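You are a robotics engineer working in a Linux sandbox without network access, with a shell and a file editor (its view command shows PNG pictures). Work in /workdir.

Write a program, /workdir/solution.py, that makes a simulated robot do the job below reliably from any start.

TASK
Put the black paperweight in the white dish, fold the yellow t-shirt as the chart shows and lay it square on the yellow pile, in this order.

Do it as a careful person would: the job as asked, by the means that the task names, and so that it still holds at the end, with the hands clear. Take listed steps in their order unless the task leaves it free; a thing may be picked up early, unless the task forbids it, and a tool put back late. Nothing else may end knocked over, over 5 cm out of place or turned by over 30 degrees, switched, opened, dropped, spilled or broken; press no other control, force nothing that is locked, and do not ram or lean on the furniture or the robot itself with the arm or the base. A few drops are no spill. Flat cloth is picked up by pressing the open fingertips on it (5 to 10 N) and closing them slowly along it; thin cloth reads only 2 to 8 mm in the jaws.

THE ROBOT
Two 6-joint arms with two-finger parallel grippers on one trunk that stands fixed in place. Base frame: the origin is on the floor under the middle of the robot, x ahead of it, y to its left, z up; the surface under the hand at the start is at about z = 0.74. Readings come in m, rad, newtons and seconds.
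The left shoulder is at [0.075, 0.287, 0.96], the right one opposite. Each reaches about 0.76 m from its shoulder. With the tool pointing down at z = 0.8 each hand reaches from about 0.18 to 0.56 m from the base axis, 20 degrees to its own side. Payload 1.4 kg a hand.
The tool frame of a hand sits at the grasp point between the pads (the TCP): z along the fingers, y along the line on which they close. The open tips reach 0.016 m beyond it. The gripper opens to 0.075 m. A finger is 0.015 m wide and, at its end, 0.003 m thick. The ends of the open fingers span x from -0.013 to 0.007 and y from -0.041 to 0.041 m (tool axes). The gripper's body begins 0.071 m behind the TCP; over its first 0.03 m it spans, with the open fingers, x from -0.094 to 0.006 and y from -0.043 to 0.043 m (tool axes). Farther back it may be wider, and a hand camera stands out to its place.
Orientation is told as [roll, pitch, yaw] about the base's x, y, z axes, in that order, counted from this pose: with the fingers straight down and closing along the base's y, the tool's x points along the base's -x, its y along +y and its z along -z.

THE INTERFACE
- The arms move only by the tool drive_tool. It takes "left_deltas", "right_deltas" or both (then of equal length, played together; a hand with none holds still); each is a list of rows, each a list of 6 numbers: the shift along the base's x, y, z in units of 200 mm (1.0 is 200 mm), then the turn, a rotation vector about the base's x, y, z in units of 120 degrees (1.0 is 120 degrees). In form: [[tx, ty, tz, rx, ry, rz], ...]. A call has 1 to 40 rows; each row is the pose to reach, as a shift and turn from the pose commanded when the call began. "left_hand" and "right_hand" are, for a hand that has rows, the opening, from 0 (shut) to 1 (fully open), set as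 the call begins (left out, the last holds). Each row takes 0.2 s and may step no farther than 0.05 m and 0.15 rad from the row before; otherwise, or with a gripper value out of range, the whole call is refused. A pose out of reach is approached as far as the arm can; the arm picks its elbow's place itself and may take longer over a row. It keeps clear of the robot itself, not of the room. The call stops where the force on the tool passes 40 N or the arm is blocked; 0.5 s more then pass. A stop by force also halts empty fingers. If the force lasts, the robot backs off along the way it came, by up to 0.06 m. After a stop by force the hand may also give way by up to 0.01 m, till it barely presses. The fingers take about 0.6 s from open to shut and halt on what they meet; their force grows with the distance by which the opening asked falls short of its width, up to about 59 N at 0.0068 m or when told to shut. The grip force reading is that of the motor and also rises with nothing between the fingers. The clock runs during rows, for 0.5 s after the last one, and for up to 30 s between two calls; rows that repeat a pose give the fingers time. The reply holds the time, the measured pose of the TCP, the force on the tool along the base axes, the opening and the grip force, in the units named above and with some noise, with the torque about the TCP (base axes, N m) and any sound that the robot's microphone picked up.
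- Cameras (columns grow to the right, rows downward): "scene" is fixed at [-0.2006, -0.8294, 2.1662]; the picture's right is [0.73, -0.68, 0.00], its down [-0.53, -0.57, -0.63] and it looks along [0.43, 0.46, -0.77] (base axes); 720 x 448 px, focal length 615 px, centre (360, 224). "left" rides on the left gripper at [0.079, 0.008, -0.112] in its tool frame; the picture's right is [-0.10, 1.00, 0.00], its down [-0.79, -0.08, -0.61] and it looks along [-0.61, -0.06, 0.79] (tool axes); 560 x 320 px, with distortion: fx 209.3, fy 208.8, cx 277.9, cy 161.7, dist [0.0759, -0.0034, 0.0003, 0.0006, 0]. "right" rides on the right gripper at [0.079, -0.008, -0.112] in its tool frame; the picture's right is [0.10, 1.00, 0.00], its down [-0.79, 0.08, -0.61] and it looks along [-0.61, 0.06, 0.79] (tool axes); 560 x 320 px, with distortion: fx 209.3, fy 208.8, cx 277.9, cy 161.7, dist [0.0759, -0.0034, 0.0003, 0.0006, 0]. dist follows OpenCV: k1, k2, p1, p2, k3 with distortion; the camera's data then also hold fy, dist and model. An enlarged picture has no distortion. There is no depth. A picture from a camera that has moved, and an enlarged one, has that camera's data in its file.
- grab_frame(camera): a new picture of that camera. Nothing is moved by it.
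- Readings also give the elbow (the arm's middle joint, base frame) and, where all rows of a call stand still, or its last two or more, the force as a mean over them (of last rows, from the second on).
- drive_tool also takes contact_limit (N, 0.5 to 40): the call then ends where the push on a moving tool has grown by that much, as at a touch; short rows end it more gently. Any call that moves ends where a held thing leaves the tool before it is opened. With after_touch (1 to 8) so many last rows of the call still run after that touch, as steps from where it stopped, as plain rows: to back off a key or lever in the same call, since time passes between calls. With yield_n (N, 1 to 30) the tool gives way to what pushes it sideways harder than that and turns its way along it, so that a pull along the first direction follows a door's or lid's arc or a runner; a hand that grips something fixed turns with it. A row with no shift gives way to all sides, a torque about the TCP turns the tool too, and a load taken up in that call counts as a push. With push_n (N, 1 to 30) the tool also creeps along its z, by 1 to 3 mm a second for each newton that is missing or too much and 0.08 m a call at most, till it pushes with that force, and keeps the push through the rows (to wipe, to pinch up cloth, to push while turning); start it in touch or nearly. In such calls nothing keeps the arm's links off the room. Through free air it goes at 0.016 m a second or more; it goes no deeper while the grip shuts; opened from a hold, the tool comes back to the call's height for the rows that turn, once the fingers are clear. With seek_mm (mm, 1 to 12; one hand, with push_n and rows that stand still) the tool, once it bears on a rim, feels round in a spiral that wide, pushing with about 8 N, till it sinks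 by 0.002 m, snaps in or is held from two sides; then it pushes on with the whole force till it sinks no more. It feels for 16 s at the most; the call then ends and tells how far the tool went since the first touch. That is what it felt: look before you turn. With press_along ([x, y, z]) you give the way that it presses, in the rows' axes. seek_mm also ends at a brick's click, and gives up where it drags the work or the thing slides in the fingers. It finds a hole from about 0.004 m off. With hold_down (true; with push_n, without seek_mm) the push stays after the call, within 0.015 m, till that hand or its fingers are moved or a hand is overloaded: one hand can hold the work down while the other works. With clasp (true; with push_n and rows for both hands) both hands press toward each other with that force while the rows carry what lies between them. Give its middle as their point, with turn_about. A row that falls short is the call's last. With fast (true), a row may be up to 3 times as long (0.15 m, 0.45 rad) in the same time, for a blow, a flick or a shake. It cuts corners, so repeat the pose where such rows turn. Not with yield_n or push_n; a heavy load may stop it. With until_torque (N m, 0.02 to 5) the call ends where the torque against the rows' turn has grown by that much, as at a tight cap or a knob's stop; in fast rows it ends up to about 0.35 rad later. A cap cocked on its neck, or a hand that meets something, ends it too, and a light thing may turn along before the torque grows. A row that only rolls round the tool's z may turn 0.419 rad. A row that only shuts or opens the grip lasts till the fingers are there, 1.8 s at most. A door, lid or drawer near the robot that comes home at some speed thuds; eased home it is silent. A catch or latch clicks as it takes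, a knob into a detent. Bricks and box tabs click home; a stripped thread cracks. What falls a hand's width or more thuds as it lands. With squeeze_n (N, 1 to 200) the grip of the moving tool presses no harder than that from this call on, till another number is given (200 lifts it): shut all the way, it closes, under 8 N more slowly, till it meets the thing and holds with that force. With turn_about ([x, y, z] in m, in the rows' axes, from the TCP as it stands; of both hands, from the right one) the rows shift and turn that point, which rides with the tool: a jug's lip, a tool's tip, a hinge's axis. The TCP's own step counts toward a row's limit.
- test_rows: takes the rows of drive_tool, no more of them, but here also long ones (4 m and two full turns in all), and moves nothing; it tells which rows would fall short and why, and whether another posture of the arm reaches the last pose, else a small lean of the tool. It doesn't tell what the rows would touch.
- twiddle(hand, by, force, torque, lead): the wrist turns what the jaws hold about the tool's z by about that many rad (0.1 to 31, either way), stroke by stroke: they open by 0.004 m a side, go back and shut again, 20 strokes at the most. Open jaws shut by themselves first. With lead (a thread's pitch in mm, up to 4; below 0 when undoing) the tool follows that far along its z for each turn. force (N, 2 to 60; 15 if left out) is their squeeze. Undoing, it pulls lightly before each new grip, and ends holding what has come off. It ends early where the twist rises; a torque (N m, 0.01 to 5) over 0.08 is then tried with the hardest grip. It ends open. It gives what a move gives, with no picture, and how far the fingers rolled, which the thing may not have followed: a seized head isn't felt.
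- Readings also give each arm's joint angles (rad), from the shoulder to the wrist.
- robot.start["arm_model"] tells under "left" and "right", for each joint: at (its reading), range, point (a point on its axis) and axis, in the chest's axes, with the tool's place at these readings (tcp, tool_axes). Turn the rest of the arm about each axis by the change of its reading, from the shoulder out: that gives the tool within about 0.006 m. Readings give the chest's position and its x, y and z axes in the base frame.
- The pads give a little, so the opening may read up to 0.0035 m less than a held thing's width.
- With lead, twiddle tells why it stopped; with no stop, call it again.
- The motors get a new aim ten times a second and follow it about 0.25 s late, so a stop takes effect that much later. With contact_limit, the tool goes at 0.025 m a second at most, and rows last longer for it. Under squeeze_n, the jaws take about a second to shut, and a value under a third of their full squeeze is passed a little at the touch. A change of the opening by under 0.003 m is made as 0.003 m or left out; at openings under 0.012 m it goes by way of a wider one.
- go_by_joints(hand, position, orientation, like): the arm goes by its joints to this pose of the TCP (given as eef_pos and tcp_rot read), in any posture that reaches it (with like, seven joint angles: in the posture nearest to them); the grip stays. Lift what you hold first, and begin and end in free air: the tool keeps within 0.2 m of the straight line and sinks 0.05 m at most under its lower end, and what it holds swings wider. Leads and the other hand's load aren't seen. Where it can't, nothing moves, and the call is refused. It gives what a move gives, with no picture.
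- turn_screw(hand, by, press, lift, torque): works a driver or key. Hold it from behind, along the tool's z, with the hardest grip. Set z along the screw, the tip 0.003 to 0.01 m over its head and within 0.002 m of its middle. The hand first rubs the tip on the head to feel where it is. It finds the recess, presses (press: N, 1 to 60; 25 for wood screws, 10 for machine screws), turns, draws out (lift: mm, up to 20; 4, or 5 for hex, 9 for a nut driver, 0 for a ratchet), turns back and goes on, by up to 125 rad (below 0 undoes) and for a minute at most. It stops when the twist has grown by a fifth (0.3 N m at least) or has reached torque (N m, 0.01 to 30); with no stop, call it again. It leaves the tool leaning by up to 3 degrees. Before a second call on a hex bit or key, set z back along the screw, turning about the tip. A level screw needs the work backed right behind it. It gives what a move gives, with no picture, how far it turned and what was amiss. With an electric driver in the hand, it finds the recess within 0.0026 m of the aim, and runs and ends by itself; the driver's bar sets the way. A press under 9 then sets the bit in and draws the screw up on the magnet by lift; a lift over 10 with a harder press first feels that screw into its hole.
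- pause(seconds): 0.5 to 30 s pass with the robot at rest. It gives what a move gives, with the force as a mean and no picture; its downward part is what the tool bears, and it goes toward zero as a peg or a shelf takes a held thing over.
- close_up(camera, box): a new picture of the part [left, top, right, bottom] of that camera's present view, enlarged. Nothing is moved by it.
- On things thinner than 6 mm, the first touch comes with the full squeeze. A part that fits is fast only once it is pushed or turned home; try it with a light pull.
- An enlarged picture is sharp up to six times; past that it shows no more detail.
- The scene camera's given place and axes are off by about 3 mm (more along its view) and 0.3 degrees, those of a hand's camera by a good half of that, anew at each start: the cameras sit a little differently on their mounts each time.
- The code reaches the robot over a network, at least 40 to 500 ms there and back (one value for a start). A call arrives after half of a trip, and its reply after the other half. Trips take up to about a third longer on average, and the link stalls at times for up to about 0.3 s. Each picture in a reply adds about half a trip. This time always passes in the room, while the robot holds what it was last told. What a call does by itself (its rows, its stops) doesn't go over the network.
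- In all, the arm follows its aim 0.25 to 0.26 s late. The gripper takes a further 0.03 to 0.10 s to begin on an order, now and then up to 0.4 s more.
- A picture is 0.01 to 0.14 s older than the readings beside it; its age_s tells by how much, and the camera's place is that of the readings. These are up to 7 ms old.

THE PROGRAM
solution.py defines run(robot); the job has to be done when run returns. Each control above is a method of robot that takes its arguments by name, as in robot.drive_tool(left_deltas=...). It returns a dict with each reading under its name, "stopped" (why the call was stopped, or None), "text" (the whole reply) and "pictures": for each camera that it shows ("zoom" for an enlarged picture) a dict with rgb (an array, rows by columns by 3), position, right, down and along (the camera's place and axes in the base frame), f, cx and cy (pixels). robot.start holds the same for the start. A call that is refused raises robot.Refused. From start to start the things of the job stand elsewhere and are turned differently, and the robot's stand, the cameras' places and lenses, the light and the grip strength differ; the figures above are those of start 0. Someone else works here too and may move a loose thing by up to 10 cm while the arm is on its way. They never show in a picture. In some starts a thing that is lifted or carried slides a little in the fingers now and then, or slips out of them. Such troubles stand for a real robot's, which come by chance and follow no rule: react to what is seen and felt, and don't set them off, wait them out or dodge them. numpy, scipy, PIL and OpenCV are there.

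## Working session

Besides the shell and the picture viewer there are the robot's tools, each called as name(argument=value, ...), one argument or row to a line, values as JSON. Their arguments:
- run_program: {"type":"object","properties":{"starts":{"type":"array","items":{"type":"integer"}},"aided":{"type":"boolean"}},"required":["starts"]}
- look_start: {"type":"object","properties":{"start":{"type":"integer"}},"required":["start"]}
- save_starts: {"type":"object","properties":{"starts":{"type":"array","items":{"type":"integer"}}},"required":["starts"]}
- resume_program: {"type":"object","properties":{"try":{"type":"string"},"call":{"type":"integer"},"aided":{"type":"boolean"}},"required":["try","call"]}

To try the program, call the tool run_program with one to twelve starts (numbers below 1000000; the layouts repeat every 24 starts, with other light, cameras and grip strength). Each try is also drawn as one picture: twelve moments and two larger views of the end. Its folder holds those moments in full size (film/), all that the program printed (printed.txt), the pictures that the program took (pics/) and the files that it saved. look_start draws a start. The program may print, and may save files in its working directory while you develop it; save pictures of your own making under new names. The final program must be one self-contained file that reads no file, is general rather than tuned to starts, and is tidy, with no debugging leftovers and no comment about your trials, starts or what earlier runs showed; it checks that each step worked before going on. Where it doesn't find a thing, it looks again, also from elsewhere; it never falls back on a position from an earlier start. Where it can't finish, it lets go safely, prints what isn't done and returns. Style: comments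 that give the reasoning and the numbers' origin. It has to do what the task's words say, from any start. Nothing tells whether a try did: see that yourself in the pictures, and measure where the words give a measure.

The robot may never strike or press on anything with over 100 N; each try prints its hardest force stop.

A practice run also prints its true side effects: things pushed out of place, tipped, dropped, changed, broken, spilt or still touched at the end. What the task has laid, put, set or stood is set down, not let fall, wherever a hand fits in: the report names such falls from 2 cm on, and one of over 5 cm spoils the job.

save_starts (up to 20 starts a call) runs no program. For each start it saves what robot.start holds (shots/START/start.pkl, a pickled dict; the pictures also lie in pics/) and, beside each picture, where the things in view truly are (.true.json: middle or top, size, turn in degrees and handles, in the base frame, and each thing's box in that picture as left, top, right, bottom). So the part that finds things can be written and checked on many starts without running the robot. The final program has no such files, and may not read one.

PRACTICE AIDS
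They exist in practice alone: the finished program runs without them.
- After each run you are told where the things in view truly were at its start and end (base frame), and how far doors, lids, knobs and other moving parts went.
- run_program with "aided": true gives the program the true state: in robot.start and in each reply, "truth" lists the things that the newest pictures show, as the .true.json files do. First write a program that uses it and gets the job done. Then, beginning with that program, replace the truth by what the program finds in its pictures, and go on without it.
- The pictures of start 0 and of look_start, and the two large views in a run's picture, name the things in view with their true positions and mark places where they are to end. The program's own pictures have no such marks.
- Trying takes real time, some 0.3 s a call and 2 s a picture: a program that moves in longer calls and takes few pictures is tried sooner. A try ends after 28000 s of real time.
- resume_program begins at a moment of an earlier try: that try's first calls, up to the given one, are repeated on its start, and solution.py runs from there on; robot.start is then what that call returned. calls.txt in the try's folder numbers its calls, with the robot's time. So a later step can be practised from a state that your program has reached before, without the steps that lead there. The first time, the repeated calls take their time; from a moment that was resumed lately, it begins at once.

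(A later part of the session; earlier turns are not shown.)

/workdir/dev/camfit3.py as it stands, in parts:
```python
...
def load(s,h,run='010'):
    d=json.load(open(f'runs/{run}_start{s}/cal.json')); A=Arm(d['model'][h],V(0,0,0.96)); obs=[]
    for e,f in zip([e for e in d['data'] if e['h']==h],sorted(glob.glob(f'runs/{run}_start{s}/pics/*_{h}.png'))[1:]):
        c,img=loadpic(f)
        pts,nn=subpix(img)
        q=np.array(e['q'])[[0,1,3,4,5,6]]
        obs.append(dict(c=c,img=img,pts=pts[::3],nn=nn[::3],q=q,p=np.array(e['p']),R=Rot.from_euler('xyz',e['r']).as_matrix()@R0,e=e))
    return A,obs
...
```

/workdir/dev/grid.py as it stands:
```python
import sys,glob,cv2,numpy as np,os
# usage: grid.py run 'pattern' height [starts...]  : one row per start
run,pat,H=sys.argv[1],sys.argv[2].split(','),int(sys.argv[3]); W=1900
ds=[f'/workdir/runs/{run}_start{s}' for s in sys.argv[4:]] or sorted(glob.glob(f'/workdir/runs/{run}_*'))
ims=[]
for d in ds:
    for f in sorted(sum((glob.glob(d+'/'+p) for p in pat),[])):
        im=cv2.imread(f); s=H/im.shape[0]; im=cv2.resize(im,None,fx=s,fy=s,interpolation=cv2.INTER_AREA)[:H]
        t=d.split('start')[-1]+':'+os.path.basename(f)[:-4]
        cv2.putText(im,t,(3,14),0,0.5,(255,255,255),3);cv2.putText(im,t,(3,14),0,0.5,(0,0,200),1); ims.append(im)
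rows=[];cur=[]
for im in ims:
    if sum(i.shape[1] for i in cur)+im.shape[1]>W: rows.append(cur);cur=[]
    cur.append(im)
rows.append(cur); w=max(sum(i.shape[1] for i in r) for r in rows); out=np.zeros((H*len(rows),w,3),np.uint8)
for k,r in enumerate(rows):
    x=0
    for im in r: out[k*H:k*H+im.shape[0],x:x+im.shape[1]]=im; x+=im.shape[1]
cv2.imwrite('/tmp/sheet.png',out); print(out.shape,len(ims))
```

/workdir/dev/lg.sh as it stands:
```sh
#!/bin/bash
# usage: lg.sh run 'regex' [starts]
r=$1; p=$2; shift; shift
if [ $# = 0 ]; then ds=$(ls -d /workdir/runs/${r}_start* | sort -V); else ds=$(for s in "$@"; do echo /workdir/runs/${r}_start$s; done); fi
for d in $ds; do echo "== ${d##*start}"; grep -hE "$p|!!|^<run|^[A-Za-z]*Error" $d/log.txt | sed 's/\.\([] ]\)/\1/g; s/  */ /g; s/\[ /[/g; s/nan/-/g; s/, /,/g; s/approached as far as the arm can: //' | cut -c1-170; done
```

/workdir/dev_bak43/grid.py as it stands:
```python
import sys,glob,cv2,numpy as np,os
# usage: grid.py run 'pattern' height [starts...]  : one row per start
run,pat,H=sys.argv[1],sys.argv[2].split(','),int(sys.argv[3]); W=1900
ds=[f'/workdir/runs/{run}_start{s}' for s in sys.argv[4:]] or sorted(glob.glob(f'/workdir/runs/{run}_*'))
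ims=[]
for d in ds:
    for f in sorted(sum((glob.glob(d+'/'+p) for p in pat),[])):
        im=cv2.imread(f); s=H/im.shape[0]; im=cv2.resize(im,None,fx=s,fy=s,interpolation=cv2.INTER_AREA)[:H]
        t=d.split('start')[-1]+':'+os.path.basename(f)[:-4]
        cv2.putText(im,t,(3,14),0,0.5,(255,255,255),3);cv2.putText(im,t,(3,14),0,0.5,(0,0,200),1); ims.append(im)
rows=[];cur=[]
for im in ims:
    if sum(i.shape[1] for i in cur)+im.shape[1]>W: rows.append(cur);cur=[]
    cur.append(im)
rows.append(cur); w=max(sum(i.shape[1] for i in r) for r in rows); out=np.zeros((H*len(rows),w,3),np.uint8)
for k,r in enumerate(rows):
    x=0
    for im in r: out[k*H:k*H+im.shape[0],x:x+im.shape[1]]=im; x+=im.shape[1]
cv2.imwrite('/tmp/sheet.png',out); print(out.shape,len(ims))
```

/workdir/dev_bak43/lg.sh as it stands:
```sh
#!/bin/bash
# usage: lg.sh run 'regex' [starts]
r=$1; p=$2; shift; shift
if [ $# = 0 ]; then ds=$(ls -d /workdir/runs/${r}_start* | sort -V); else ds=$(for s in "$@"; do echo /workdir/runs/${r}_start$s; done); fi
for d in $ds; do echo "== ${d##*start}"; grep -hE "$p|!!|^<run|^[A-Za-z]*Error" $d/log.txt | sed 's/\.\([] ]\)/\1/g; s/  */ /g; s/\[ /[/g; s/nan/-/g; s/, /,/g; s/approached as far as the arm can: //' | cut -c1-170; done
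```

run_program(
  starts=[1,2,3,4,9,10,11,24],
  aided=true,
)

```text
start 1: the program ran to its end; ended at 252 s after 143 calls; force stops 0; side effects: none; picture: runs/044_start1/film.png
truly, at the start (base frame, m): black paperweight middle [0.3, -0.251, 0.794], turned -91.0 degrees; tee dish top [0.535, -0.192, 0.744], turned -72.0 degrees; yellow t-shirt middle [0.426, 0.14, 0.742], its own corners (two of the hem, then the upper outer ends) [[0.195, -0.027, 0.742], [0.195, 0.306, 0.742], [0.541, 0.392, 0.743], [0.541, -0.113, 0.743]], the middle of its top edge [0.629, 0.14, 0.742], 100% lying open; folded yellow t-shirt middle [0.318, -0.255, 0.771], turned -90.0 degrees; folded yellow t-shirt middle [0.316, -0.252, 0.75], turned -92.0 degrees; white dish middle [0.535, -0.192, 0.748], turned -72.0 degrees
truly, at the end (base frame, m): black paperweight middle [0.528, -0.194, 0.756], turned -89.0 degrees; tee dish top [0.535, -0.192, 0.744], turned -72.0 degrees; yellow t-shirt middle [0.302, -0.255, 0.795], its own corners (two of the hem, then the upper outer ends) [[0.37, -0.206, 0.789], [0.381, -0.315, 0.791], [0.35, -0.205, 0.803], [0.372, -0.302, 0.802]], the middle of its top edge [0.418, -0.273, 0.783], 28% lying open; folded yellow t-shirt middle [0.318, -0.255, 0.771], turned -90.0 degrees; folded yellow t-shirt middle [0.316, -0.252, 0.75], turned -92.0 degrees; white dish middle [0.535, -0.192, 0.748], turned -72.0 degrees; folding chart middle [0.723, -0.218, 0.873], turned -89.0 degrees

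start 2: the program ran to its end; ended at 242 s after 131 calls; force stops 0; side effects: child tee is still touched; picture: runs/044_start2/film.png
truly, at the start (base frame, m): black paperweight middle [0.296, -0.272, 0.794], turned -87.0 degrees; tee dish top [0.536, -0.19, 0.744], turned -103.0 degrees; yellow t-shirt middle [0.41, 0.156, 0.742], its own corners (two of the hem, then the upper outer ends) [[0.175, -0.005, 0.742], [0.183, 0.328, 0.742], [0.531, 0.405, 0.743], [0.519, -0.099, 0.743]], the middle of its top edge [0.613, 0.151, 0.742], 100% lying open; folded yellow t-shirt middle [0.314, -0.274, 0.771], turned -86.0 degrees; tote lid middle [0.445, -0.725, 0.886], turned 180.0 degrees; folded yellow t-shirt middle [0.315, -0.269, 0.75], turned -89.0 degrees; storage tote middle [0.445, -0.725, 0.737], turned 180.0 degrees; white dish middle [0.536, -0.19, 0.748], turned -103.0 degrees
truly, at the end (base frame, m): black paperweight middle [0.53, -0.191, 0.756], turned -81.0 degrees; tee dish top [0.536, -0.19, 0.744], turned -103.0 degrees; yellow t-shirt middle [0.401, 0.052, 0.751], its own corners (two of the hem, then the upper outer ends) [[0.302, 0.085, 0.76], [0.314, -0.012, 0.766], [0.365, 0.119, 0.752], [0.358, 0.026, 0.751]], the middle of its top edge [0.29, 0.039, 0.742], 25% lying open; white dish middle [0.536, -0.19, 0.748], turned -103.0 degrees; folded yellow t-shirt middle [0.315, -0.269, 0.75], turned -89.0 degrees; folded yellow t-shirt middle [0.314, -0.274, 0.771], turned -86.0 degrees; folding chart middle [0.718, -0.233, 0.873], turned -87.0 degrees

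start 3: the program ran to its end; ended at 272 s after 139 calls; force stops 0; side effects: none; picture: runs/044_start3/film.png
truly, at the start (base frame, m): black paperweight middle [0.343, -0.277, 0.794], turned -95.0 degrees; tee dish top [0.623, -0.18, 0.744], turned -86.0 degrees; yellow t-shirt middle [0.441, 0.171, 0.742], its own corners (two of the hem, then the upper outer ends) [[0.206, 0.01, 0.742], [0.214, 0.342, 0.742], [0.562, 0.42, 0.743], [0.55, -0.084, 0.743]], the middle of its top edge [0.644, 0.166, 0.742], 100% lying open; folded yellow t-shirt middle [0.36, -0.282, 0.771], turned -94.0 degrees; folded yellow t-shirt middle [0.359, -0.282, 0.75], turned -96.0 degrees; white dish middle [0.623, -0.18, 0.748], turned -86.0 degrees; folding chart middle [0.8, -0.22, 0.873], turned -90.0 degrees
truly, at the end (base frame, m): black paperweight middle [0.625, -0.179, 0.756], turned -87.0 degrees; tee dish top [0.625, -0.179, 0.744], turned -86.0 degrees; yellow t-shirt middle [0.352, -0.277, 0.793], its own corners (two of the hem, then the upper outer ends) [[0.441, -0.164, 0.766], [0.421, -0.343, 0.787], [0.434, -0.267, 0.788], [0.386, -0.322, 0.8]], the middle of its top edge [0.466, -0.282, 0.783], 31% lying open; folded yellow t-shirt middle [0.36, -0.282, 0.771], turned -94.0 degrees; folded yellow t-shirt middle [0.359, -0.282, 0.75], turned -96.0 degrees; white dish middle [0.625, -0.179, 0.748], turned -86.0 degrees

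start 4: the program ran to its end; ended at 282 s after 139 calls; force stops 0; side effects: none; picture: runs/044_start4/film.png
truly, at the start (base frame, m): black paperweight middle [0.335, -0.295, 0.794], turned -90.0 degrees; tee dish top [0.564, -0.333, 0.744], turned -71.0 degrees; yellow t-shirt middle [0.447, 0.089, 0.742], its own corners (two of the hem, then the upper outer ends) [[0.217, -0.08, 0.742], [0.214, 0.253, 0.742], [0.56, 0.342, 0.743], [0.564, -0.163, 0.743]], the middle of its top edge [0.65, 0.091, 0.742], 100% lying open; folded yellow t-shirt middle [0.353, -0.298, 0.771], turned -89.0 degrees; folded yellow t-shirt middle [0.352, -0.295, 0.75], turned -91.0 degrees; white dish middle [0.564, -0.333, 0.748], turned -71.0 degrees; folding chart middle [0.762, -0.267, 0.873], turned -91.0 degrees
truly, at the end (base frame, m): black paperweight middle [0.558, -0.332, 0.756], turned -94.0 degrees; tee dish top [0.564, -0.333, 0.744], turned -71.0 degrees; yellow t-shirt middle [0.342, -0.297, 0.793], its own corners (two of the hem, then the upper outer ends) [[0.418, -0.175, 0.768], [0.402, -0.358, 0.798], [0.393, -0.261, 0.787], [0.398, -0.337, 0.797]], the middle of its top edge [0.465, -0.305, 0.783], 32% lying open; folded yellow t-shirt middle [0.353, -0.298, 0.771], turned -89.0 degrees; folded yellow t-shirt middle [0.352, -0.295, 0.75], turned -91.0 degrees; white dish middle [0.564, -0.333, 0.748], turned -71.0 degrees; folding chart middle [0.762, -0.267, 0.873], turned -91.0 degrees

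start 9: the program ran to its end; ended at 231 s after 137 calls; force stops 0; side effects: none; picture: runs/044_start9/film.png
truly, at the start (base frame, m): black paperweight middle [0.338, -0.316, 0.794], turned -94.0 degrees; tee dish top [0.555, -0.308, 0.744], turned -91.0 degrees; yellow t-shirt middle [0.476, 0.14, 0.742], its own corners (two of the hem, then the upper outer ends) [[0.245, -0.027, 0.742], [0.245, 0.306, 0.742], [0.591, 0.392, 0.743], [0.591, -0.113, 0.743]], the middle of its top edge [0.679, 0.14, 0.742], 100% lying open; folded yellow t-shirt middle [0.355, -0.321, 0.771], turned -93.0 degrees; folded yellow t-shirt middle [0.354, -0.32, 0.75], turned -95.0 degrees; white dish middle [0.555, -0.308, 0.748], turned -91.0 degrees
truly, at the end (base frame, m): black paperweight middle [0.549, -0.311, 0.756], turned -93.0 degrees; tee dish top [0.555, -0.308, 0.744], turned -91.0 degrees; yellow t-shirt middle [0.352, -0.314, 0.793], its own corners (two of the hem, then the upper outer ends) [[0.423, -0.21, 0.766], [0.441, -0.341, 0.784], [0.419, -0.3, 0.787], [0.419, -0.348, 0.803]], the middle of its top edge [0.462, -0.34, 0.784], 31% lying open; folded yellow t-shirt middle [0.355, -0.321, 0.771], turned -93.0 degrees; folded yellow t-shirt middle [0.354, -0.32, 0.75], turned -95.0 degrees; white dish middle [0.555, -0.308, 0.748], turned -91.0 degrees; folding chart middle [0.773, -0.216, 0.873], turned -95.0 degrees

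start 10: the program ran to its end; ended at 264 s after 147 calls; force stops 0; side effects: none; picture: runs/044_start10/film.png
truly, at the start (base frame, m): black paperweight middle [0.354, -0.293, 0.794], turned -90.0 degrees; tee dish top [0.611, -0.333, 0.744], turned -77.0 degrees; yellow t-shirt middle [0.445, 0.088, 0.742], its own corners (two of the hem, then the upper outer ends) [[0.221, -0.088, 0.742], [0.207, 0.245, 0.742], [0.549, 0.345, 0.743], [0.57, -0.159, 0.743]], the middle of its top edge [0.648, 0.097, 0.742], 100% lying open; folded yellow t-shirt middle [0.372, -0.295, 0.771], turned -88.0 degrees; folded yellow t-shirt middle [0.37, -0.292, 0.75], turned -91.0 degrees; white dish middle [0.611, -0.333, 0.748], turned -77.0 degrees; folding chart middle [0.782, -0.25, 0.873], turned -89.0 degrees
truly, at the end (base frame, m): black paperweight middle [0.602, -0.333, 0.756], turned -96.0 degrees; tee dish top [0.611, -0.333, 0.744], turned -77.0 degrees; yellow t-shirt middle [0.37, -0.299, 0.796], its own corners (two of the hem, then the upper outer ends) [[0.468, -0.228, 0.791], [0.432, -0.342, 0.786], [0.418, -0.292, 0.787], [0.434, -0.3, 0.786]], the middle of its top edge [0.488, -0.307, 0.778], 29% lying open; folded yellow t-shirt middle [0.368, -0.296, 0.771], turned -87.0 degrees; folded yellow t-shirt middle [0.368, -0.291, 0.75], turned -90.0 degrees; white dish middle [0.611, -0.333, 0.748], turned -77.0 degrees; folding chart middle [0.782, -0.25, 0.873], turned -89.0 degrees

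start 11: the program ran to its end; ended at 296 s after 141 calls; force stops 0; side effects: none; picture: runs/044_start11/film.png
truly, at the start (base frame, m): black paperweight middle [0.298, -0.295, 0.794], turned -91.0 degrees; tee dish top [0.537, -0.248, 0.744], turned -86.0 degrees; yellow t-shirt middle [0.426, 0.14, 0.742], its own corners (two of the hem, then the upper outer ends) [[0.195, -0.027, 0.742], [0.195, 0.306, 0.742], [0.541, 0.392, 0.743], [0.541, -0.113, 0.743]], the middle of its top edge [0.629, 0.14, 0.742], 100% lying open; folded yellow t-shirt middle [0.316, -0.298, 0.771], turned -90.0 degrees; folded yellow t-shirt middle [0.314, -0.296, 0.75], turned -92.0 degrees; white dish middle [0.537, -0.248, 0.748], turned -86.0 degrees; folding chart middle [0.744, -0.171, 0.873], turned -90.0 degrees
truly, at the end (base frame, m): black paperweight middle [0.53, -0.249, 0.756], turned -87.0 degrees; tee dish top [0.537, -0.248, 0.744], turned -86.0 degrees; yellow t-shirt middle [0.304, -0.295, 0.795], its own corners (two of the hem, then the upper outer ends) [[0.379, -0.219, 0.792], [0.378, -0.36, 0.783], [0.368, -0.266, 0.788], [0.367, -0.331, 0.802]], the middle of its top edge [0.418, -0.287, 0.783], 29% lying open; folded yellow t-shirt middle [0.315, -0.298, 0.771], turned -89.0 degrees; folded yellow t-shirt middle [0.313, -0.295, 0.75], turned -92.0 degrees; white dish middle [0.537, -0.248, 0.748], turned -86.0 degrees; folding chart middle [0.744, -0.171, 0.873], turned -90.0 degrees

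start 24: the program ran to its end; ended at 250 s after 137 calls; force stops 0; side effects: none; picture: runs/044_start24/film.png
truly, at the start (base frame, m): black paperweight middle [0.394, -0.251, 0.794], turned -94.0 degrees; tee dish top [0.63, -0.291, 0.744], turned -110.0 degrees; yellow t-shirt middle [0.498, 0.137, 0.742], its own corners (two of the hem, then the upper outer ends) [[0.277, -0.042, 0.742], [0.257, 0.29, 0.742], [0.598, 0.396, 0.743], [0.627, -0.108, 0.743]], the middle of its top edge [0.701, 0.149, 0.742], 100% lying open; folded yellow t-shirt middle [0.411, -0.255, 0.771], turned -92.0 degrees; folded yellow t-shirt middle [0.41, -0.254, 0.75], turned -95.0 degrees; white dish middle [0.63, -0.291, 0.748], turned -110.0 degrees
truly, at the end (base frame, m): black paperweight middle [0.625, -0.295, 0.756], turned -101.0 degrees; tee dish top [0.63, -0.291, 0.744], turned -110.0 degrees; yellow t-shirt middle [0.393, -0.252, 0.795], its own corners (two of the hem, then the upper outer ends) [[0.473, -0.206, 0.789], [0.48, -0.317, 0.787], [0.435, -0.218, 0.793], [0.448, -0.275, 0.803]], the middle of its top edge [0.509, -0.251, 0.783], 29% lying open; folded yellow t-shirt middle [0.41, -0.255, 0.771], turned -92.0 degrees; folded yellow t-shirt middle [0.409, -0.254, 0.75], turned -95.0 degrees; white dish middle [0.63, -0.291, 0.748], turned -110.0 degrees; folding chart middle [0.834, -0.152, 0.873], turned -90.0 degrees
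```

```bash
cd /workdir; dev/lg.sh 044 'flat|excess|right edge|strip \[|neck \[4|o=0.0|VERD|package|FAR|File.*solution'; python3 dev/grid.py 044 '*_b.png,*_pk.png,*_pile.png' 270
```

```text
== 1
 flat [-2 -1] -0.2 0.51
 excess 46.2
 excess 25.4
 excess 12.4
 excess -5.2
 right edge [85 82 82 81 81 82 85 88] 0.92
 excess 9.3
 excess 8.7
 excess -9.0
 strip [85 86 87 87 88 89 93 92] [85 - 82 82 82 83 83 85] [170 - 169 168 170 172 176 178] 1.0 0.004
 neck [428 4]
 strip [76 78 78 78 78 78 80 80] [93 - 93 93 94 95 95 98] [169 - 171 171 173 173 175 178] 1.0 -0.0
 neck [434 5]
 package [86 87 89 88 88] [90 86 85 87 88] fold [-2 -1 -4] 0.93 1.4
 package [87 88 86 87 90] [86 86 89 90 89] fold [-3 1 -0] 0.96 179.2
VERDICT laid corners [[-110,-75],[82,-106],[101,84],[-108,85]] neck [100 -18] own [[52,49],[63,-60],[32,50],[54,-47]] top 35
== 2
 flat [-1 3] -0.6 0.35
 flat [3 1] -0.1 0.51
 excess 45.3
 excess 26.9
 excess 13.4
 excess 2.1
 right edge [94 94 93 92 90 88 90 92] 0.69
 excess 26.5
 excess 10.0
 excess 8.3
 excess -6.1
 strip [78 80 82 84 85 84 83 84] [93 - 94 94 94 94 - 99] [171 - 176 178 179 178 - 183] 1.0 0.0
 neck [434 4]
 strip [82 84 86 86 87 86 85 85] [87 - 91 92 92 92 - 97] [169 - 177 178 179 178 - 182] 1.0 0.008
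 neck [436 6]
 package [88 87 88 89 88] [91 87 88 90 89] fold [-3 0 -3] 0.89 -3.1
 package [94 93 90 90 91] [88 86 89 90 90] fold [-2 2 1] 0.84 183.5
 !![131] STOP stopped in row 2 (left hand): the held thing left the tool; the commanded pose is now the measured one
 !![131] stopped in row 2 (left hand): the held thing left the tool; the commanded pose is now the measured one
 File "solution.py",line 1327,in run
 File "solution.py",line 1324,in main
 File "solution.py",line 1287,in turn_onto_pile
<run_path>.Trouble: the fold could not be pinched
== 3
 flat [-1.198 -1.492] -0.4 0.5
 excess 34.6
 excess 10.6
 excess -
 right edge [97 94 91 90 87 83 81 79] 0.94
 excess 28.4
 excess 3.6
 strip [86 85 84 82 81 79 80 80] [96 - 94 95 96 93 - 89] [182 - 178 177 176 172 - 169] 1.0 0.009
 neck [420 2]
 strip [88 87 86 85 83 82 82 81] [93 - 92 93 93 90 - 88] [180 - 179 177 176 172 - 169] 1.0 -0.001
 neck [431 1]
 package [87 87 88 88 99] [88 81 79 76 76] fold [-3 -1 -7] 0.64 -6.7
 package [83 81 81 86 96] [87 87 88 89 87] fold [-2 -2 -7] 0.75 176.2
VERDICT laid corners [[-107,-78],[86,-111],[97,99],[-110,95]] neck [106 7] own [[73,123],[65,-57],[73,20],[29,-38]] top 35
== 4
 flat [-2 -3] -0.1 0.52
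 excess 21.1
 excess 17.0
 excess 12.8
 excess 1.7
 right edge [87 81 80 80 81 83 85 91] 0.93
 excess -3.7
 strip [98 97 97 95 94 92 92 93] [85 82 86 88 89 90 90 93] [183 179 183 183 184 182 182 186] 1.0 0.006
 neck [430 4]
 strip [86 87 88 88 88 88 87 88] [97 - 95 97 98 98 97 99] [183 - 184 185 186 185 183 186] 1.0 0.007
 neck [432 2]
 package [87 87 89 89 88] [99 95 92 92 91] fold [-9 -1 -0] 0.87 0.1
 package [94 94 94 92 92] [86 86 89 91 90] fold [-4 2 0] 0.88 184.3
VERDICT laid corners [[-110,-87],[97,-100],[106,92],[-105,90]] neck [112 -9] own [[67,122],[48,-61],[41,36],[44,-40]] top 33
== 9
 flat [-0.567 -1.008] -0.0 0.52
 excess 22.9
 excess 11.0
 excess 2.0
 right edge [98 94 93 91 87 84 84 83] 0.94
 excess 30.0
 excess 7.1
 excess -0.7
 strip [77 80 83 86 90 91 93 97] [98 - 91 90 86 82 79 75] [175 - 174 176 176 173 173 172] 1.0 0.003
 neck [431 -2]
 package [86 87 88 89 90] [87 84 81 79 77] fold [-0 1 -8] 0.69 0.5
 package [81 81 82 81 84] [86 87 88 88 86] fold [0 -2 -10] 0.69 180.1
VERDICT laid corners [[-99,-77],[91,-109],[97,97],[-107,82]] neck [108 -13] own [[62,114],[87,-15],[63,24],[65,-24]] top 34
== 10
 flat [-3 -3] -0.1 0.51
 excess 26.7
 excess 21.7
 excess 21.7
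 excess 22.3
 right edge [106 98 94 94 94 95 97 99] 0.86
 excess 30.8
 excess 24.9
 excess 25.9
 excess 28.4
 strip [- 101 95 89 85 81 77 77] [- - 100 102 107 110 - 119] [- - 195 192 191 191 - 196] 1.0 0.036
 neck [435 6]
 package [86 87 89 89 89] [136 135 135 136 136] fold [-5 -0 -2] 0.5 0.9
 package [103 102 102 102 102] [87 86 88 90 90] fold [-2 3 1] 0.68 194.5
 package [102 101 101 102 101] [87 87 89 89 90] fold [-1 4 2] 0.69 178.3
VERDICT laid corners [[-109,-83],[108,-104],[118,90],[-82,88]] neck [119 -17] own [[103,63],[62,-49],[50,1],[66,-7]] top 38
== 11
 flat [-1.324 0.526] 0.1 0.49
 excess 41.8
 excess 18.6
 excess 13.4
 excess 0.7
 right edge [88 85 87 86 85 85 84 82] 0.89
 excess 20.4
 excess -7.7
 strip [85 85 86 86 87 87 90 92] [88 85 86 85 84 84 84 83] [172 170 172 171 170 172 174 176] 1.0 0.005
 neck [428 2]
 strip [78 79 80 79 79 79 79 80] [94 - 94 94 94 94 93 94] [172 - 174 173 173 173 173 175] 1.0 0.009
 neck [433 2]
 package [86 87 89 88 88] [90 85 85 84 84] fold [-3 -1 -2] 0.92 3.6
 package [89 87 87 86 86] [85 87 89 88 88] fold [-0 3 1] 0.94 180.1
VERDICT laid corners [[-108,-76],[88,-101],[94,109],[-106,86]] neck [103 9] own [[65,78],[62,-63],[54,31],[51,-34]] top 35
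== 24
 flat [-0.67 1.069] -0.1 0.52
 excess 28.4
 excess 12.1
 excess -2.4
 right edge [88 85 87 88 88 87 90 93] 0.93
 excess 27.3
 excess 9.6
 excess 2.0
 strip [98 96 94 92 90 88 85 82] [87 87 92 95 97 97 98 100] [186 183 186 186 186 185 183 182] 1.0 0.008
 neck [428 7]
 package [87 88 87 88 87] [107 98 91 88 88] fold [-12 -2 -0] 0.76 -0.8
 package [105 104 98 91 87] [85 85 89 90 91] fold [-4 1 -1] 0.81 185.1
VERDICT laid corners [[-112,-86],[97,-84],[91,99],[-111,89]] neck [99 7] own [[61,51],[72,-60],[24,38],[39,-19]] top 33
(1350, 1809, 3) 37
```

View /tmp/sheet.png

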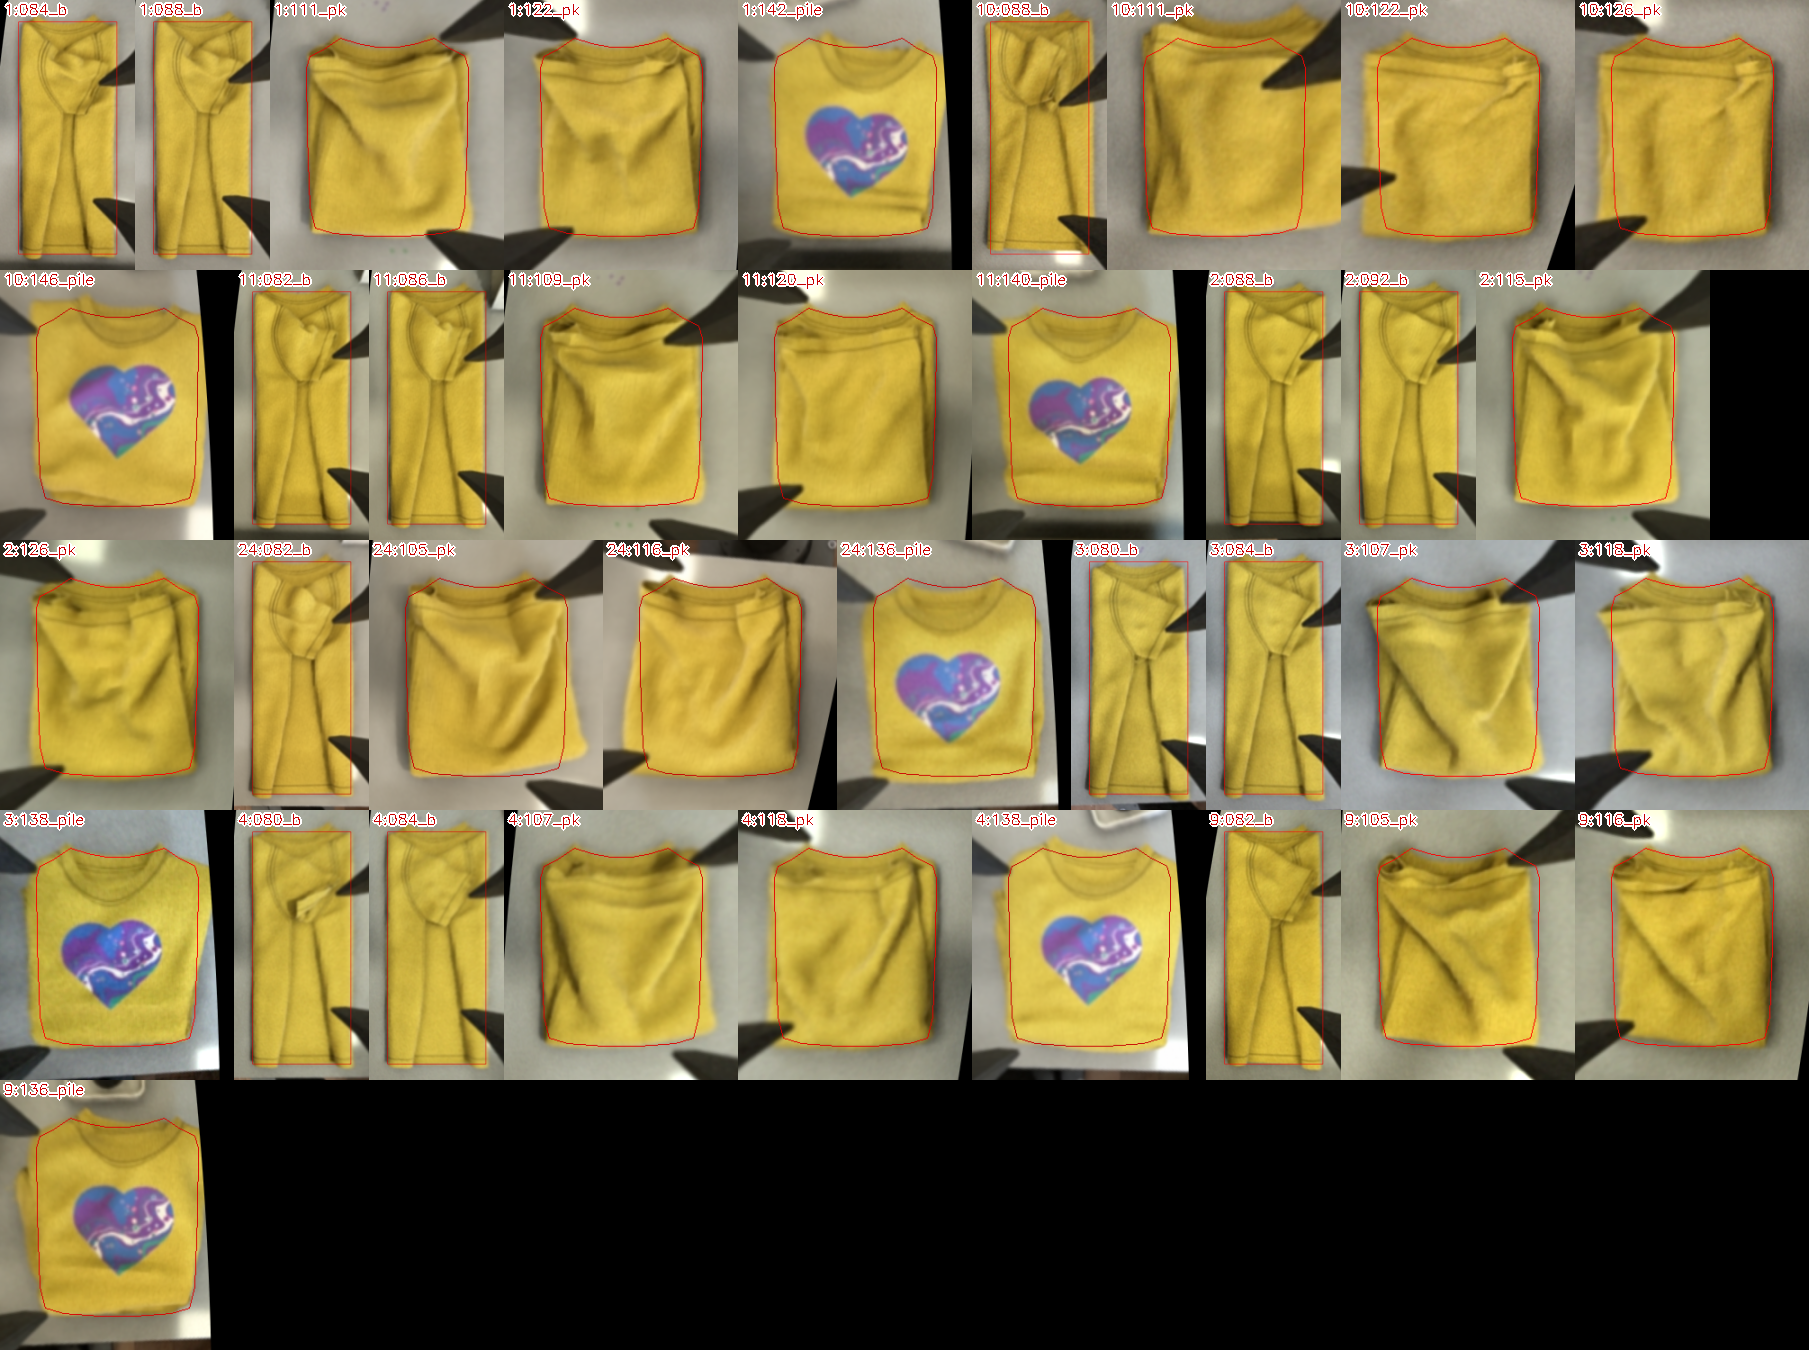

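```bash
cd /workdir; python3 - <<'E'
import re,glob,json,numpy as np,ast
for d in sorted(glob.glob('runs/04[34]_start*')):
    L=open(d+'/log.txt').read(); c=json.load(open(d+'/cal.json'))
    ts=re.findall(r'TS neck \[(.*?)\] own (\[\[.*\]\]) top',L); v=re.findall(r'VERDICT.*own (\[\[.*\]\]) top',L)
    out=[]
    for (n,o),key in zip(ts,('strip','pack')):
        if key not in c: continue
        x,y,yaw=c[key]; o=np.array(ast.literal_eval(o))-[x,y]; a=np.radians(yaw); R=np.array([[np.cos(a),-np.sin(a)],[np.sin(a),np.cos(a)]])
        out.append((o@R*1e3).round().astype(int)[:2].tolist())
    sp=re.findall(r"spread.*?\((.*?)\).*?\((.*?)\)",L); op=re.findall(r'pinch .*o=([\d.]+) \| .*o=([\d.]+)',L)
    print(d[5:],out,ast.literal_eval(v[0])[:2] if v else None,[round(float(x)*1e3) for x in sp[0]] if sp else None,op[:2])
E
python3 dev/grid.py 044 '*_hem.png,*_laid.png' 200 3 4 9 1 11
```

```text
043_start0 [[[0, -74], [17, 88]], [[197, -55], [178, 84]]] [[68, 107], [69, -33]] [73, -73] [('3.9', '3.9'), ('5.4', '5.4')]
043_start1 [[[5, -71], [13, 86]], [[194, -65], [189, 82]]] None [73, -69] [('3.6', '3.0')]
043_start3 [[[2, -69], [16, 85]], [[199, -62], [182, 60]]] None [78, -77] [('1.9', '3.4')]
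043_start5 [[[12, -82], [-2, 36]], [[161, -32], [171, 80]]] [[67, 98], [67, -57]] [73, -71] [('3.4', '3.4'), ('5.9', '5.0')]
043_start6 [[[9, -80], [13, 86]], [[197, -73], [191, 71]]] [[76, 95], [63, -56]] [73, -71] [('3.9', '3.4'), ('4.5', '6.4')]
043_start7 [[[7, -61], [5, 80]], [[202, -53], [202, 63]]] [[65, 92], [78, -43]] [71, -69] [('4.7', '3.9'), ('4.7', '5.1')]
043_start8 [[[4, -74], [15, 63]], [[197, -69], [184, 45]]] [[54, 90], [62, -31]] [74, -71] [('3.6', '4.4'), ('6.8', '3.9')]
043_start9 [[[2, -81], [16, 75]], [[197, -73], [178, 72]]] [[83, 110], [34, -43]] [72, -70] [('4.1', '4.1'), ('2.7', '3.7')]
044_start1 [[[15, -59], [14, 77]], [[80, -45], [73, 77]]] [[52, 49], [63, -60]] [73, -73] [('3.0', '2.3'), ('5.9', '6.6')]
044_start10 [[[9, -94], [17, 81]], [[55, -69], [38, 86]]] [[103, 63], [62, -49]] [70, -71] [('3.8', '4.2'), ('5.9', '5.9')]
044_start11 [[[11, -73], [15, 71]], [[80, -54], [74, 64]]] [[65, 78], [62, -63]] [71, -71] [('3.5', '3.8'), ('6.1', '6.1')]
044_start2 [[[12, -61], [18, 73]], [[90, -39], [78, 65]]] None [73, -71] [('2.9', '3.2')]
044_start24 [[[14, -77], [4, 76]], [[91, -59], [78, 71]]] [[61, 51], [72, -60]] [75, -73] [('3.4', '3.7'), ('6.8', '5.8')]
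044_start3 [[[6, -65], [15, 87]], [[93, -25], [69, 93]]] [[73, 123], [65, -57]] [74, -73] [('4.3', '3.2'), ('6.1', '3.7')]
044_start4 [[[9, -72], [9, 66]], [[79, -68], [78, 49]]] [[67, 122], [48, -61]] [74, -73] [('3.4', '4.3'), ('5.9', '6.2')]
044_start9 [[[5, -67], [18, 76]], [[85, -49], [68, 78]]] [[62, 114], [87, -15]] [72, -73] [('4.4', '2.7'), ('5.8', '4.1')]
(600, 1744, 3) 15
```

View /tmp/sheet.png

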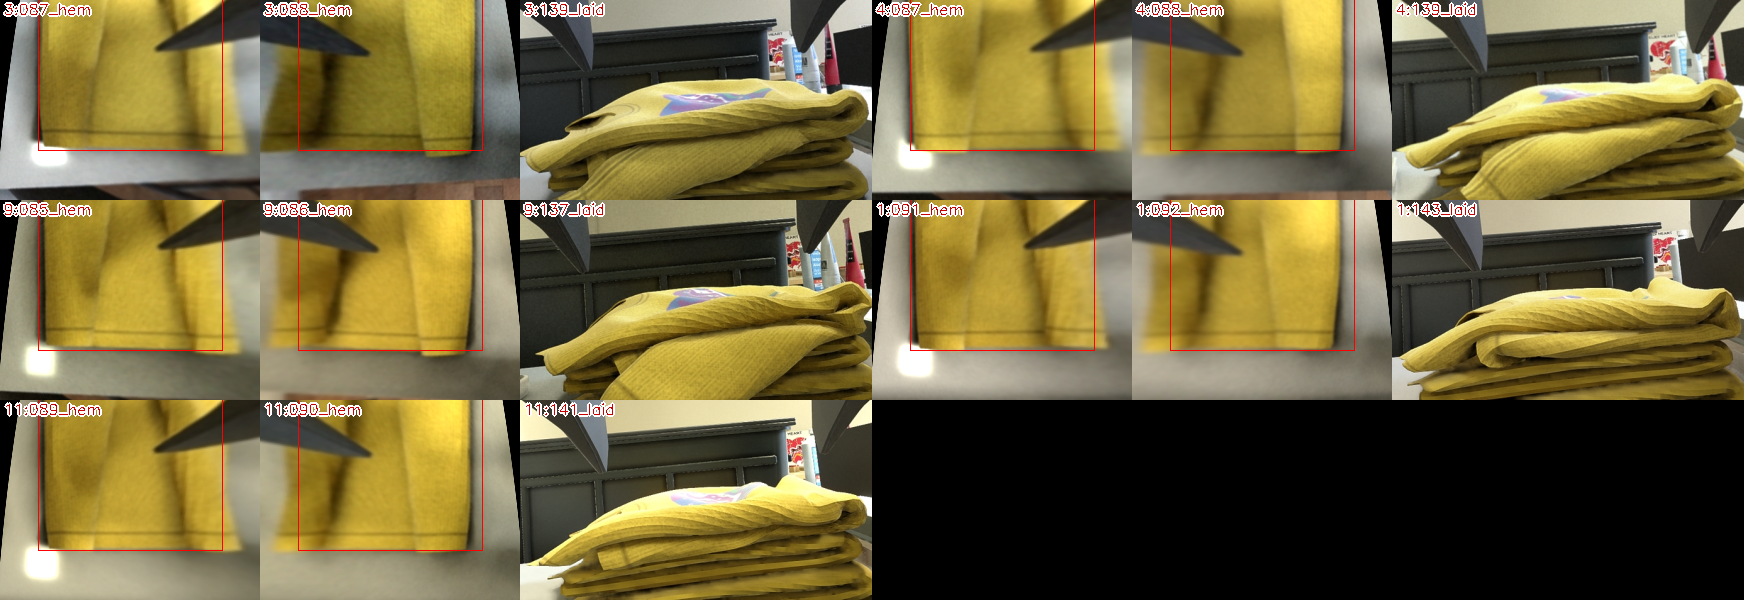

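```bash
cd /workdir; python3 - <<'E'
import glob,json,pickle,numpy as np
for s in (3,4,9,1,11,24,10):
    d=f'runs/044_start{s}'; c=json.load(open(d+'/cal.json')); fs=sorted(glob.glob(d+'/*.pkl'))[-7:]
    print('==',s)
    for f in [fs[i] for i in (0,1,2,4)]:
        p=pickle.load(open(f,'rb')); t=p['truth']['yellow t-shirt']; o=np.array(t['own_corners']+[t['neck']])
        ref=np.r_[p['tcp'][0],p['tcp'][1]-0.065 if f!=fs[0] else c['spun'][1],0.782]
        print(f[-13:],(p['tcp']*1e3).round(),((o-ref)*1e3).round().astype(int)[[0,1,4]].tolist())
E
grep -h carry runs/044_start3/log.txt | tail -3; ls runs/044_start3/film
```

```text
== 3
/118_left.pkl [350.  88. 988.] [[-47, 49, -30], [-26, -70, -14], [-51, 18, -40]]
/126_left.pkl [ 413.  117. 1003.] [[-36, 69, 23], [-50, -61, 9], [-8, -2, -2]]
/128_left.pkl [ 469. -218.  996.] [[16, 78, 10], [-32, -51, 1], [35, -3, -7]]
/131_left.pkl [ 276. -209.  829.] [[166, 110, -15], [145, -70, 6], [190, -10, 1]]
== 4
/118_left.pkl [354.  86. 990.] [[-51, 52, -10], [-38, -49, -17], [-59, -3, -40]]
/126_left.pkl [ 400.  134. 1004.] [[-32, 83, 29], [-26, -61, 23], [7, 2, -10]]
/128_left.pkl [ 465. -226.  998.] [[9, 82, 12], [-9, -58, 19], [42, -1, -9]]
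/131_left.pkl [ 269. -234.  827.] [[150, 125, -12], [131, -59, 17], [198, -10, 1]]
== 9
/116_left.pkl [348.  83. 992.] [[-38, 54, -18], [-29, -67, -11], [-47, 1, -40]]
/124_left.pkl [ 406.  125. 1004.] [[-28, 91, 44], [-39, -42, 1], [4, -18, 0]]
/126_left.pkl [ 467. -258. 1002.] [[12, 93, 27], [-30, -5, 1], [38, -19, 1]]
/129_left.pkl [ 275. -253.  830.] [[148, 107, -15], [166, -23, 3], [186, -23, 3]]
== 1
/122_left.pkl [350.  77. 993.] [[-40, 45, -23], [-41, -69, -11], [-59, -2, -40]]
/130_left.pkl [ 401.  126. 1010.] [[-43, 48, 34], [-62, -65, 34], [-7, -18, 0]]
/132_left.pkl [ 428. -190. 1012.] [[-11, 47, 19], [-10, -54, 17], [32, -18, -1]]
/135_left.pkl [ 219. -195.  837.] [[151, 53, 7], [162, -56, 11], [199, -15, 1]]
== 11
/120_left.pkl [358.  91. 991.] [[-44, 44, -24], [-41, -73, -18], [-65, -5, -40]]
/128_left.pkl [408. 130. 998.] [[-51, 46, 44], [-62, -80, 42], [-10, -15, -2]]
/130_left.pkl [ 436. -214.  993.] [[-19, 47, 26], [-21, -71, 18], [24, -8, -7]]
/133_left.pkl [ 240. -214.  817.] [[138, 59, 11], [138, -81, 3], [178, -10, 1]]
== 24
/116_left.pkl [351.  85. 991.] [[-61, 52, -23], [-49, -67, -19], [-65, -10, -40]]
/124_left.pkl [ 392.  139. 1004.] [[-48, 50, 42], [-30, -70, 20], [-9, 9, 3]]
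/126_left.pkl [ 519. -192.  997.] [[-1, 51, 20], [9, -54, 6], [31, 5, -6]]
/129_left.pkl [ 327. -184.  827.] [[146, 43, 7], [152, -68, 6], [182, -3, 1]]
== 10
/126_left.pkl [356.  98. 988.] [[-41, 68, -17], [-35, -83, -16], [-57, -10, -40]]
/134_left.pkl [ 421.  123. 1000.] [[-52, 65, 44], [-63, -77, 46], [-15, -16, -6]]
/136_left.pkl [ 506. -208.  980.] [[-13, 55, 25], [-34, -64, 25], [28, -12, -8]]
/139_left.pkl [ 315. -210.  815.] [[153, 47, 9], [116, -67, 6], [171, -32, -3]]
[125] carry  t=252 w=1297 l [0.412 0.106 0.991] e=[ 1  0 -1] 0d F=[ 1  1 -1] o=6.0 | r [ 0.405 -0.02   0.987] e=[3 1 1] 1d F=[-3 -2 -2] o=4.1
[127] carry  t=256 w=1340 l [ 0.479 -0.229  0.984] e=[-5  1 -8] 2d F=[-4  6 -1] o=5.9 | r [ 0.475 -0.356  0.98 ] e=[-2  0 -6] 2d F=[ 0 -1  2] o=3.8
[130] carry  t=261 w=1414 l [ 0.279 -0.218  0.815] e=[10 -2  4] 2d F=[ 3 -3  0] o=5.8 | r [ 0.27  -0.342  0.81 ] e=[3 2 1] 1d F=[3 0 0] o=3.6
00_0s.png
01_18s.png
02_37s.png
03_56s.png
04_75s.png
05_98s.png
06_125s.png
07_153s.png
08_171s.png
09_203s.png
10_242s.png
11_272s.png
```

```bash
cd /workdir; cat dev/side2.py | cut -c1-220; grep -n "def \|#" dev/side3.py dev/side4.py dev/side5.py | cut -c1-200; for e in 7 8 9 10 11 12 13 14; do echo "-- e$e"; grep -n "hem\|corner" dev/e$e.py | head -5 | cut -c1-200; done
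```

```text
def strip_view(b,S,name,u=0.2):
    p=S(u,0.02,0.2); p[0]=min(p[0],0.46)
    b.move({LEFT:b.stretched(LEFT,p,tool_axes(-90,-12))},opening=0.075,rest=1,speed=0.3); w=b.look(LEFT)
    b.top(name,[w],S,marks=[[(0,0.09),(0.43,0.09),(0.43,-0.09),(0,-0.09)]],u=(-0.03,0.47),v=(-0.14,0.14)); return w
def sleeve(b,S,sg,fold=0.092):
    P=b.P; h=LEFT; op=P['op']; m=vec(1,sg)
    tip,low=vec(0.341,0.262),vec(0.249,0.205); t=unit(low-tip); n=vec(-t[1],t[0]); n*=-np.sign(n[1])
    turn=sg*np.degrees(np.arctan2(n[0],-n[1]))
    for along in np.arange(P['along'],0.09,0.01):
        grip=tip+along*t+P['inside']*n; g=level_grip(b,h,S(*grip*m,0.001),S.yaw+turn)
        if g: break
    p=S(*(grip+[-0.04,0])*m,0.13); d=p-b.arm[h].base; r=np.linalg.norm(d[:2]); p[:2]-=d[:2]/r*max(0,r-0.52)
    b.move({h:b.reachable(h,p,b.arm[h].bearing(p))},opening=0.075,rest=1,speed=0.3)
    A,n1=refit(FLAT_SHIRT,S,[b.look(h)],lambda u,v:(sg*v>0.172)|((sg*v>0)&(u>0.35)))
    b.say('sleeve',sg,round(along,3),'refit',round(n1,2),(A(*grip*m)-S(*grip*m))[:2],round(A.yaw-S.yaw,1))
    g=air(b,h,A(*grip*m,0.001),A.yaw+turn)
    b.move({h:back(g,0.05)},opening=op)
    pinch(b,{h:g},op,{h:(A(*n*m)-A.origin)*op/2})
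    G=grip+n*op/2; first=S.local(A(*G*m))*m; r=G[1]-fold; last=vec(G[0],G[1]-2*r+P['slack']); land=0.012+0.004*(sg>0)
    def pose(s,off,lift=0,on=0):
        w=first+s*(last-first)+on*n*[-1,1]+np.array(off)*[1,-1]*min(1,s/P['ramp'])
        z=0.001+lift+np.interp(s,[0,0.1,0.3,0.5,0.7,0.9,1],np.array([0,0.3,0.6,0.68,0.52,0.2,0])*r*P['arc']+np.array([0,0.4,0.8,1,1,1,1])*land)
        return air(b,h,S(*w*m,z),S.yaw+turn*(1-2*s))
    ss=(0,0.1,0.3,0.5,0.7,0.9,1); end=P['end']
    if P['over']:
        b.move({h:[pose(s,P['over']) for s in ss[:-1]]+[pose(1,P['over'],0.015)]},speed=P['speed'],tag='over')
        b.move({h:[pose(0.85,end,0.015),pose(0.9,end),pose(1,end)]},speed=0.12)
    else: b.move({h:[pose(s,end) for s in ss]},speed=P['speed'],tag='over')
    b.move({h:pose(1,end,on=P['on'])},opening=0.025,speed=0.06)
    b.move({h:pose(1,end,0.05,on=P['on'])})
dev/side3.py:1:def find_part(S,view,near,sg,angles,reach=0.14):
dev/side3.py:9:def strip_view(b,S,name,sg=0,u=0.2):
dev/side3.py:13:def corner(b,S,sg,P):
dev/side3.py:25:    def pose(s,fwd=None,lift=0,on=0):
dev/side3.py:34:def sleeve(b,S,sg,P,view,fold=0.092):
dev/side3.py:48:    def pose(s,lift=0,on=0):
dev/side3.py:55:def corner_last(b,S,sg,P):
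dev/side4.py:3:def arc_z(s,r,land): return 0.001+np.interp(s,[0,0.1,0.3,0.5,0.7,0.9,1],np.array([0,0.3,0.6,0.68,0.52,0.2,0])*r+np.array([0,0.4,0.8,1,1,1,1])*land)
dev/side4.py:4:def strip_view(b,S,name,sg=0,u=0.2):
dev/side4.py:8:def leant(p,toward,tilt): return Pose(p.tip,lean(toward,tilt)@p.axes)
dev/side4.py:9:def seam_grip(b,h,S,sg,P):
dev/side4.py:13:def take_sleeve(b,S,A,sg,P):
dev/side4.py:21:    def pose(s,lift=0,on=0):
dev/side4.py:25:def release(b,h,pose,P):
dev/side4.py:28:def take_seam(b,h,S,sg,P):
dev/side4.py:33:    def pose(s,lift=0,on=0):
dev/side4.py:36:def both(b,S,sg,P):
dev/side4.py:45:def held(b,S,sg,P):
dev/side5.py:1:def whole_view(b,S,v=0.03):
dev/side5.py:4:def tstate(b,S,tag):
dev/side5.py:6:def profile(w,S,us=(0.02,0.06,0.1,0.15,0.2,0.25,0.3,0.35,0.4)):
dev/side5.py:14:def draw(b,name,w,S,sg=0): b.top(name,[w],S,marks=[[(0,0.091),(0.43,0.091),(0.43,-0.091),(0,-0.091)]],u=(-0.03,0.47),v=(-0.14+0.1*sg,0.14+0.1*sg))
dev/side5.py:15:def body_part(sg):
dev/side5.py:17:def fold_side(b,S,sg,P):
dev/side5.py:38:def measure(b,S,sg,S0):
dev/side5.py:47:def sleeve_only(b,S,sg,P):
-- e7
-- e8
-- e9
-- e10
4:    b.P=dict(op=0.03,along=0.02,inside=0.016,slack=0.005,arc=1.0,on=0.035,u=0.02,hemfold=0.088)
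-- e11
5:    E=hem_fold(b,[LEFT,RIGHT],0.055)
-- e12
-- e13
-- e14
```

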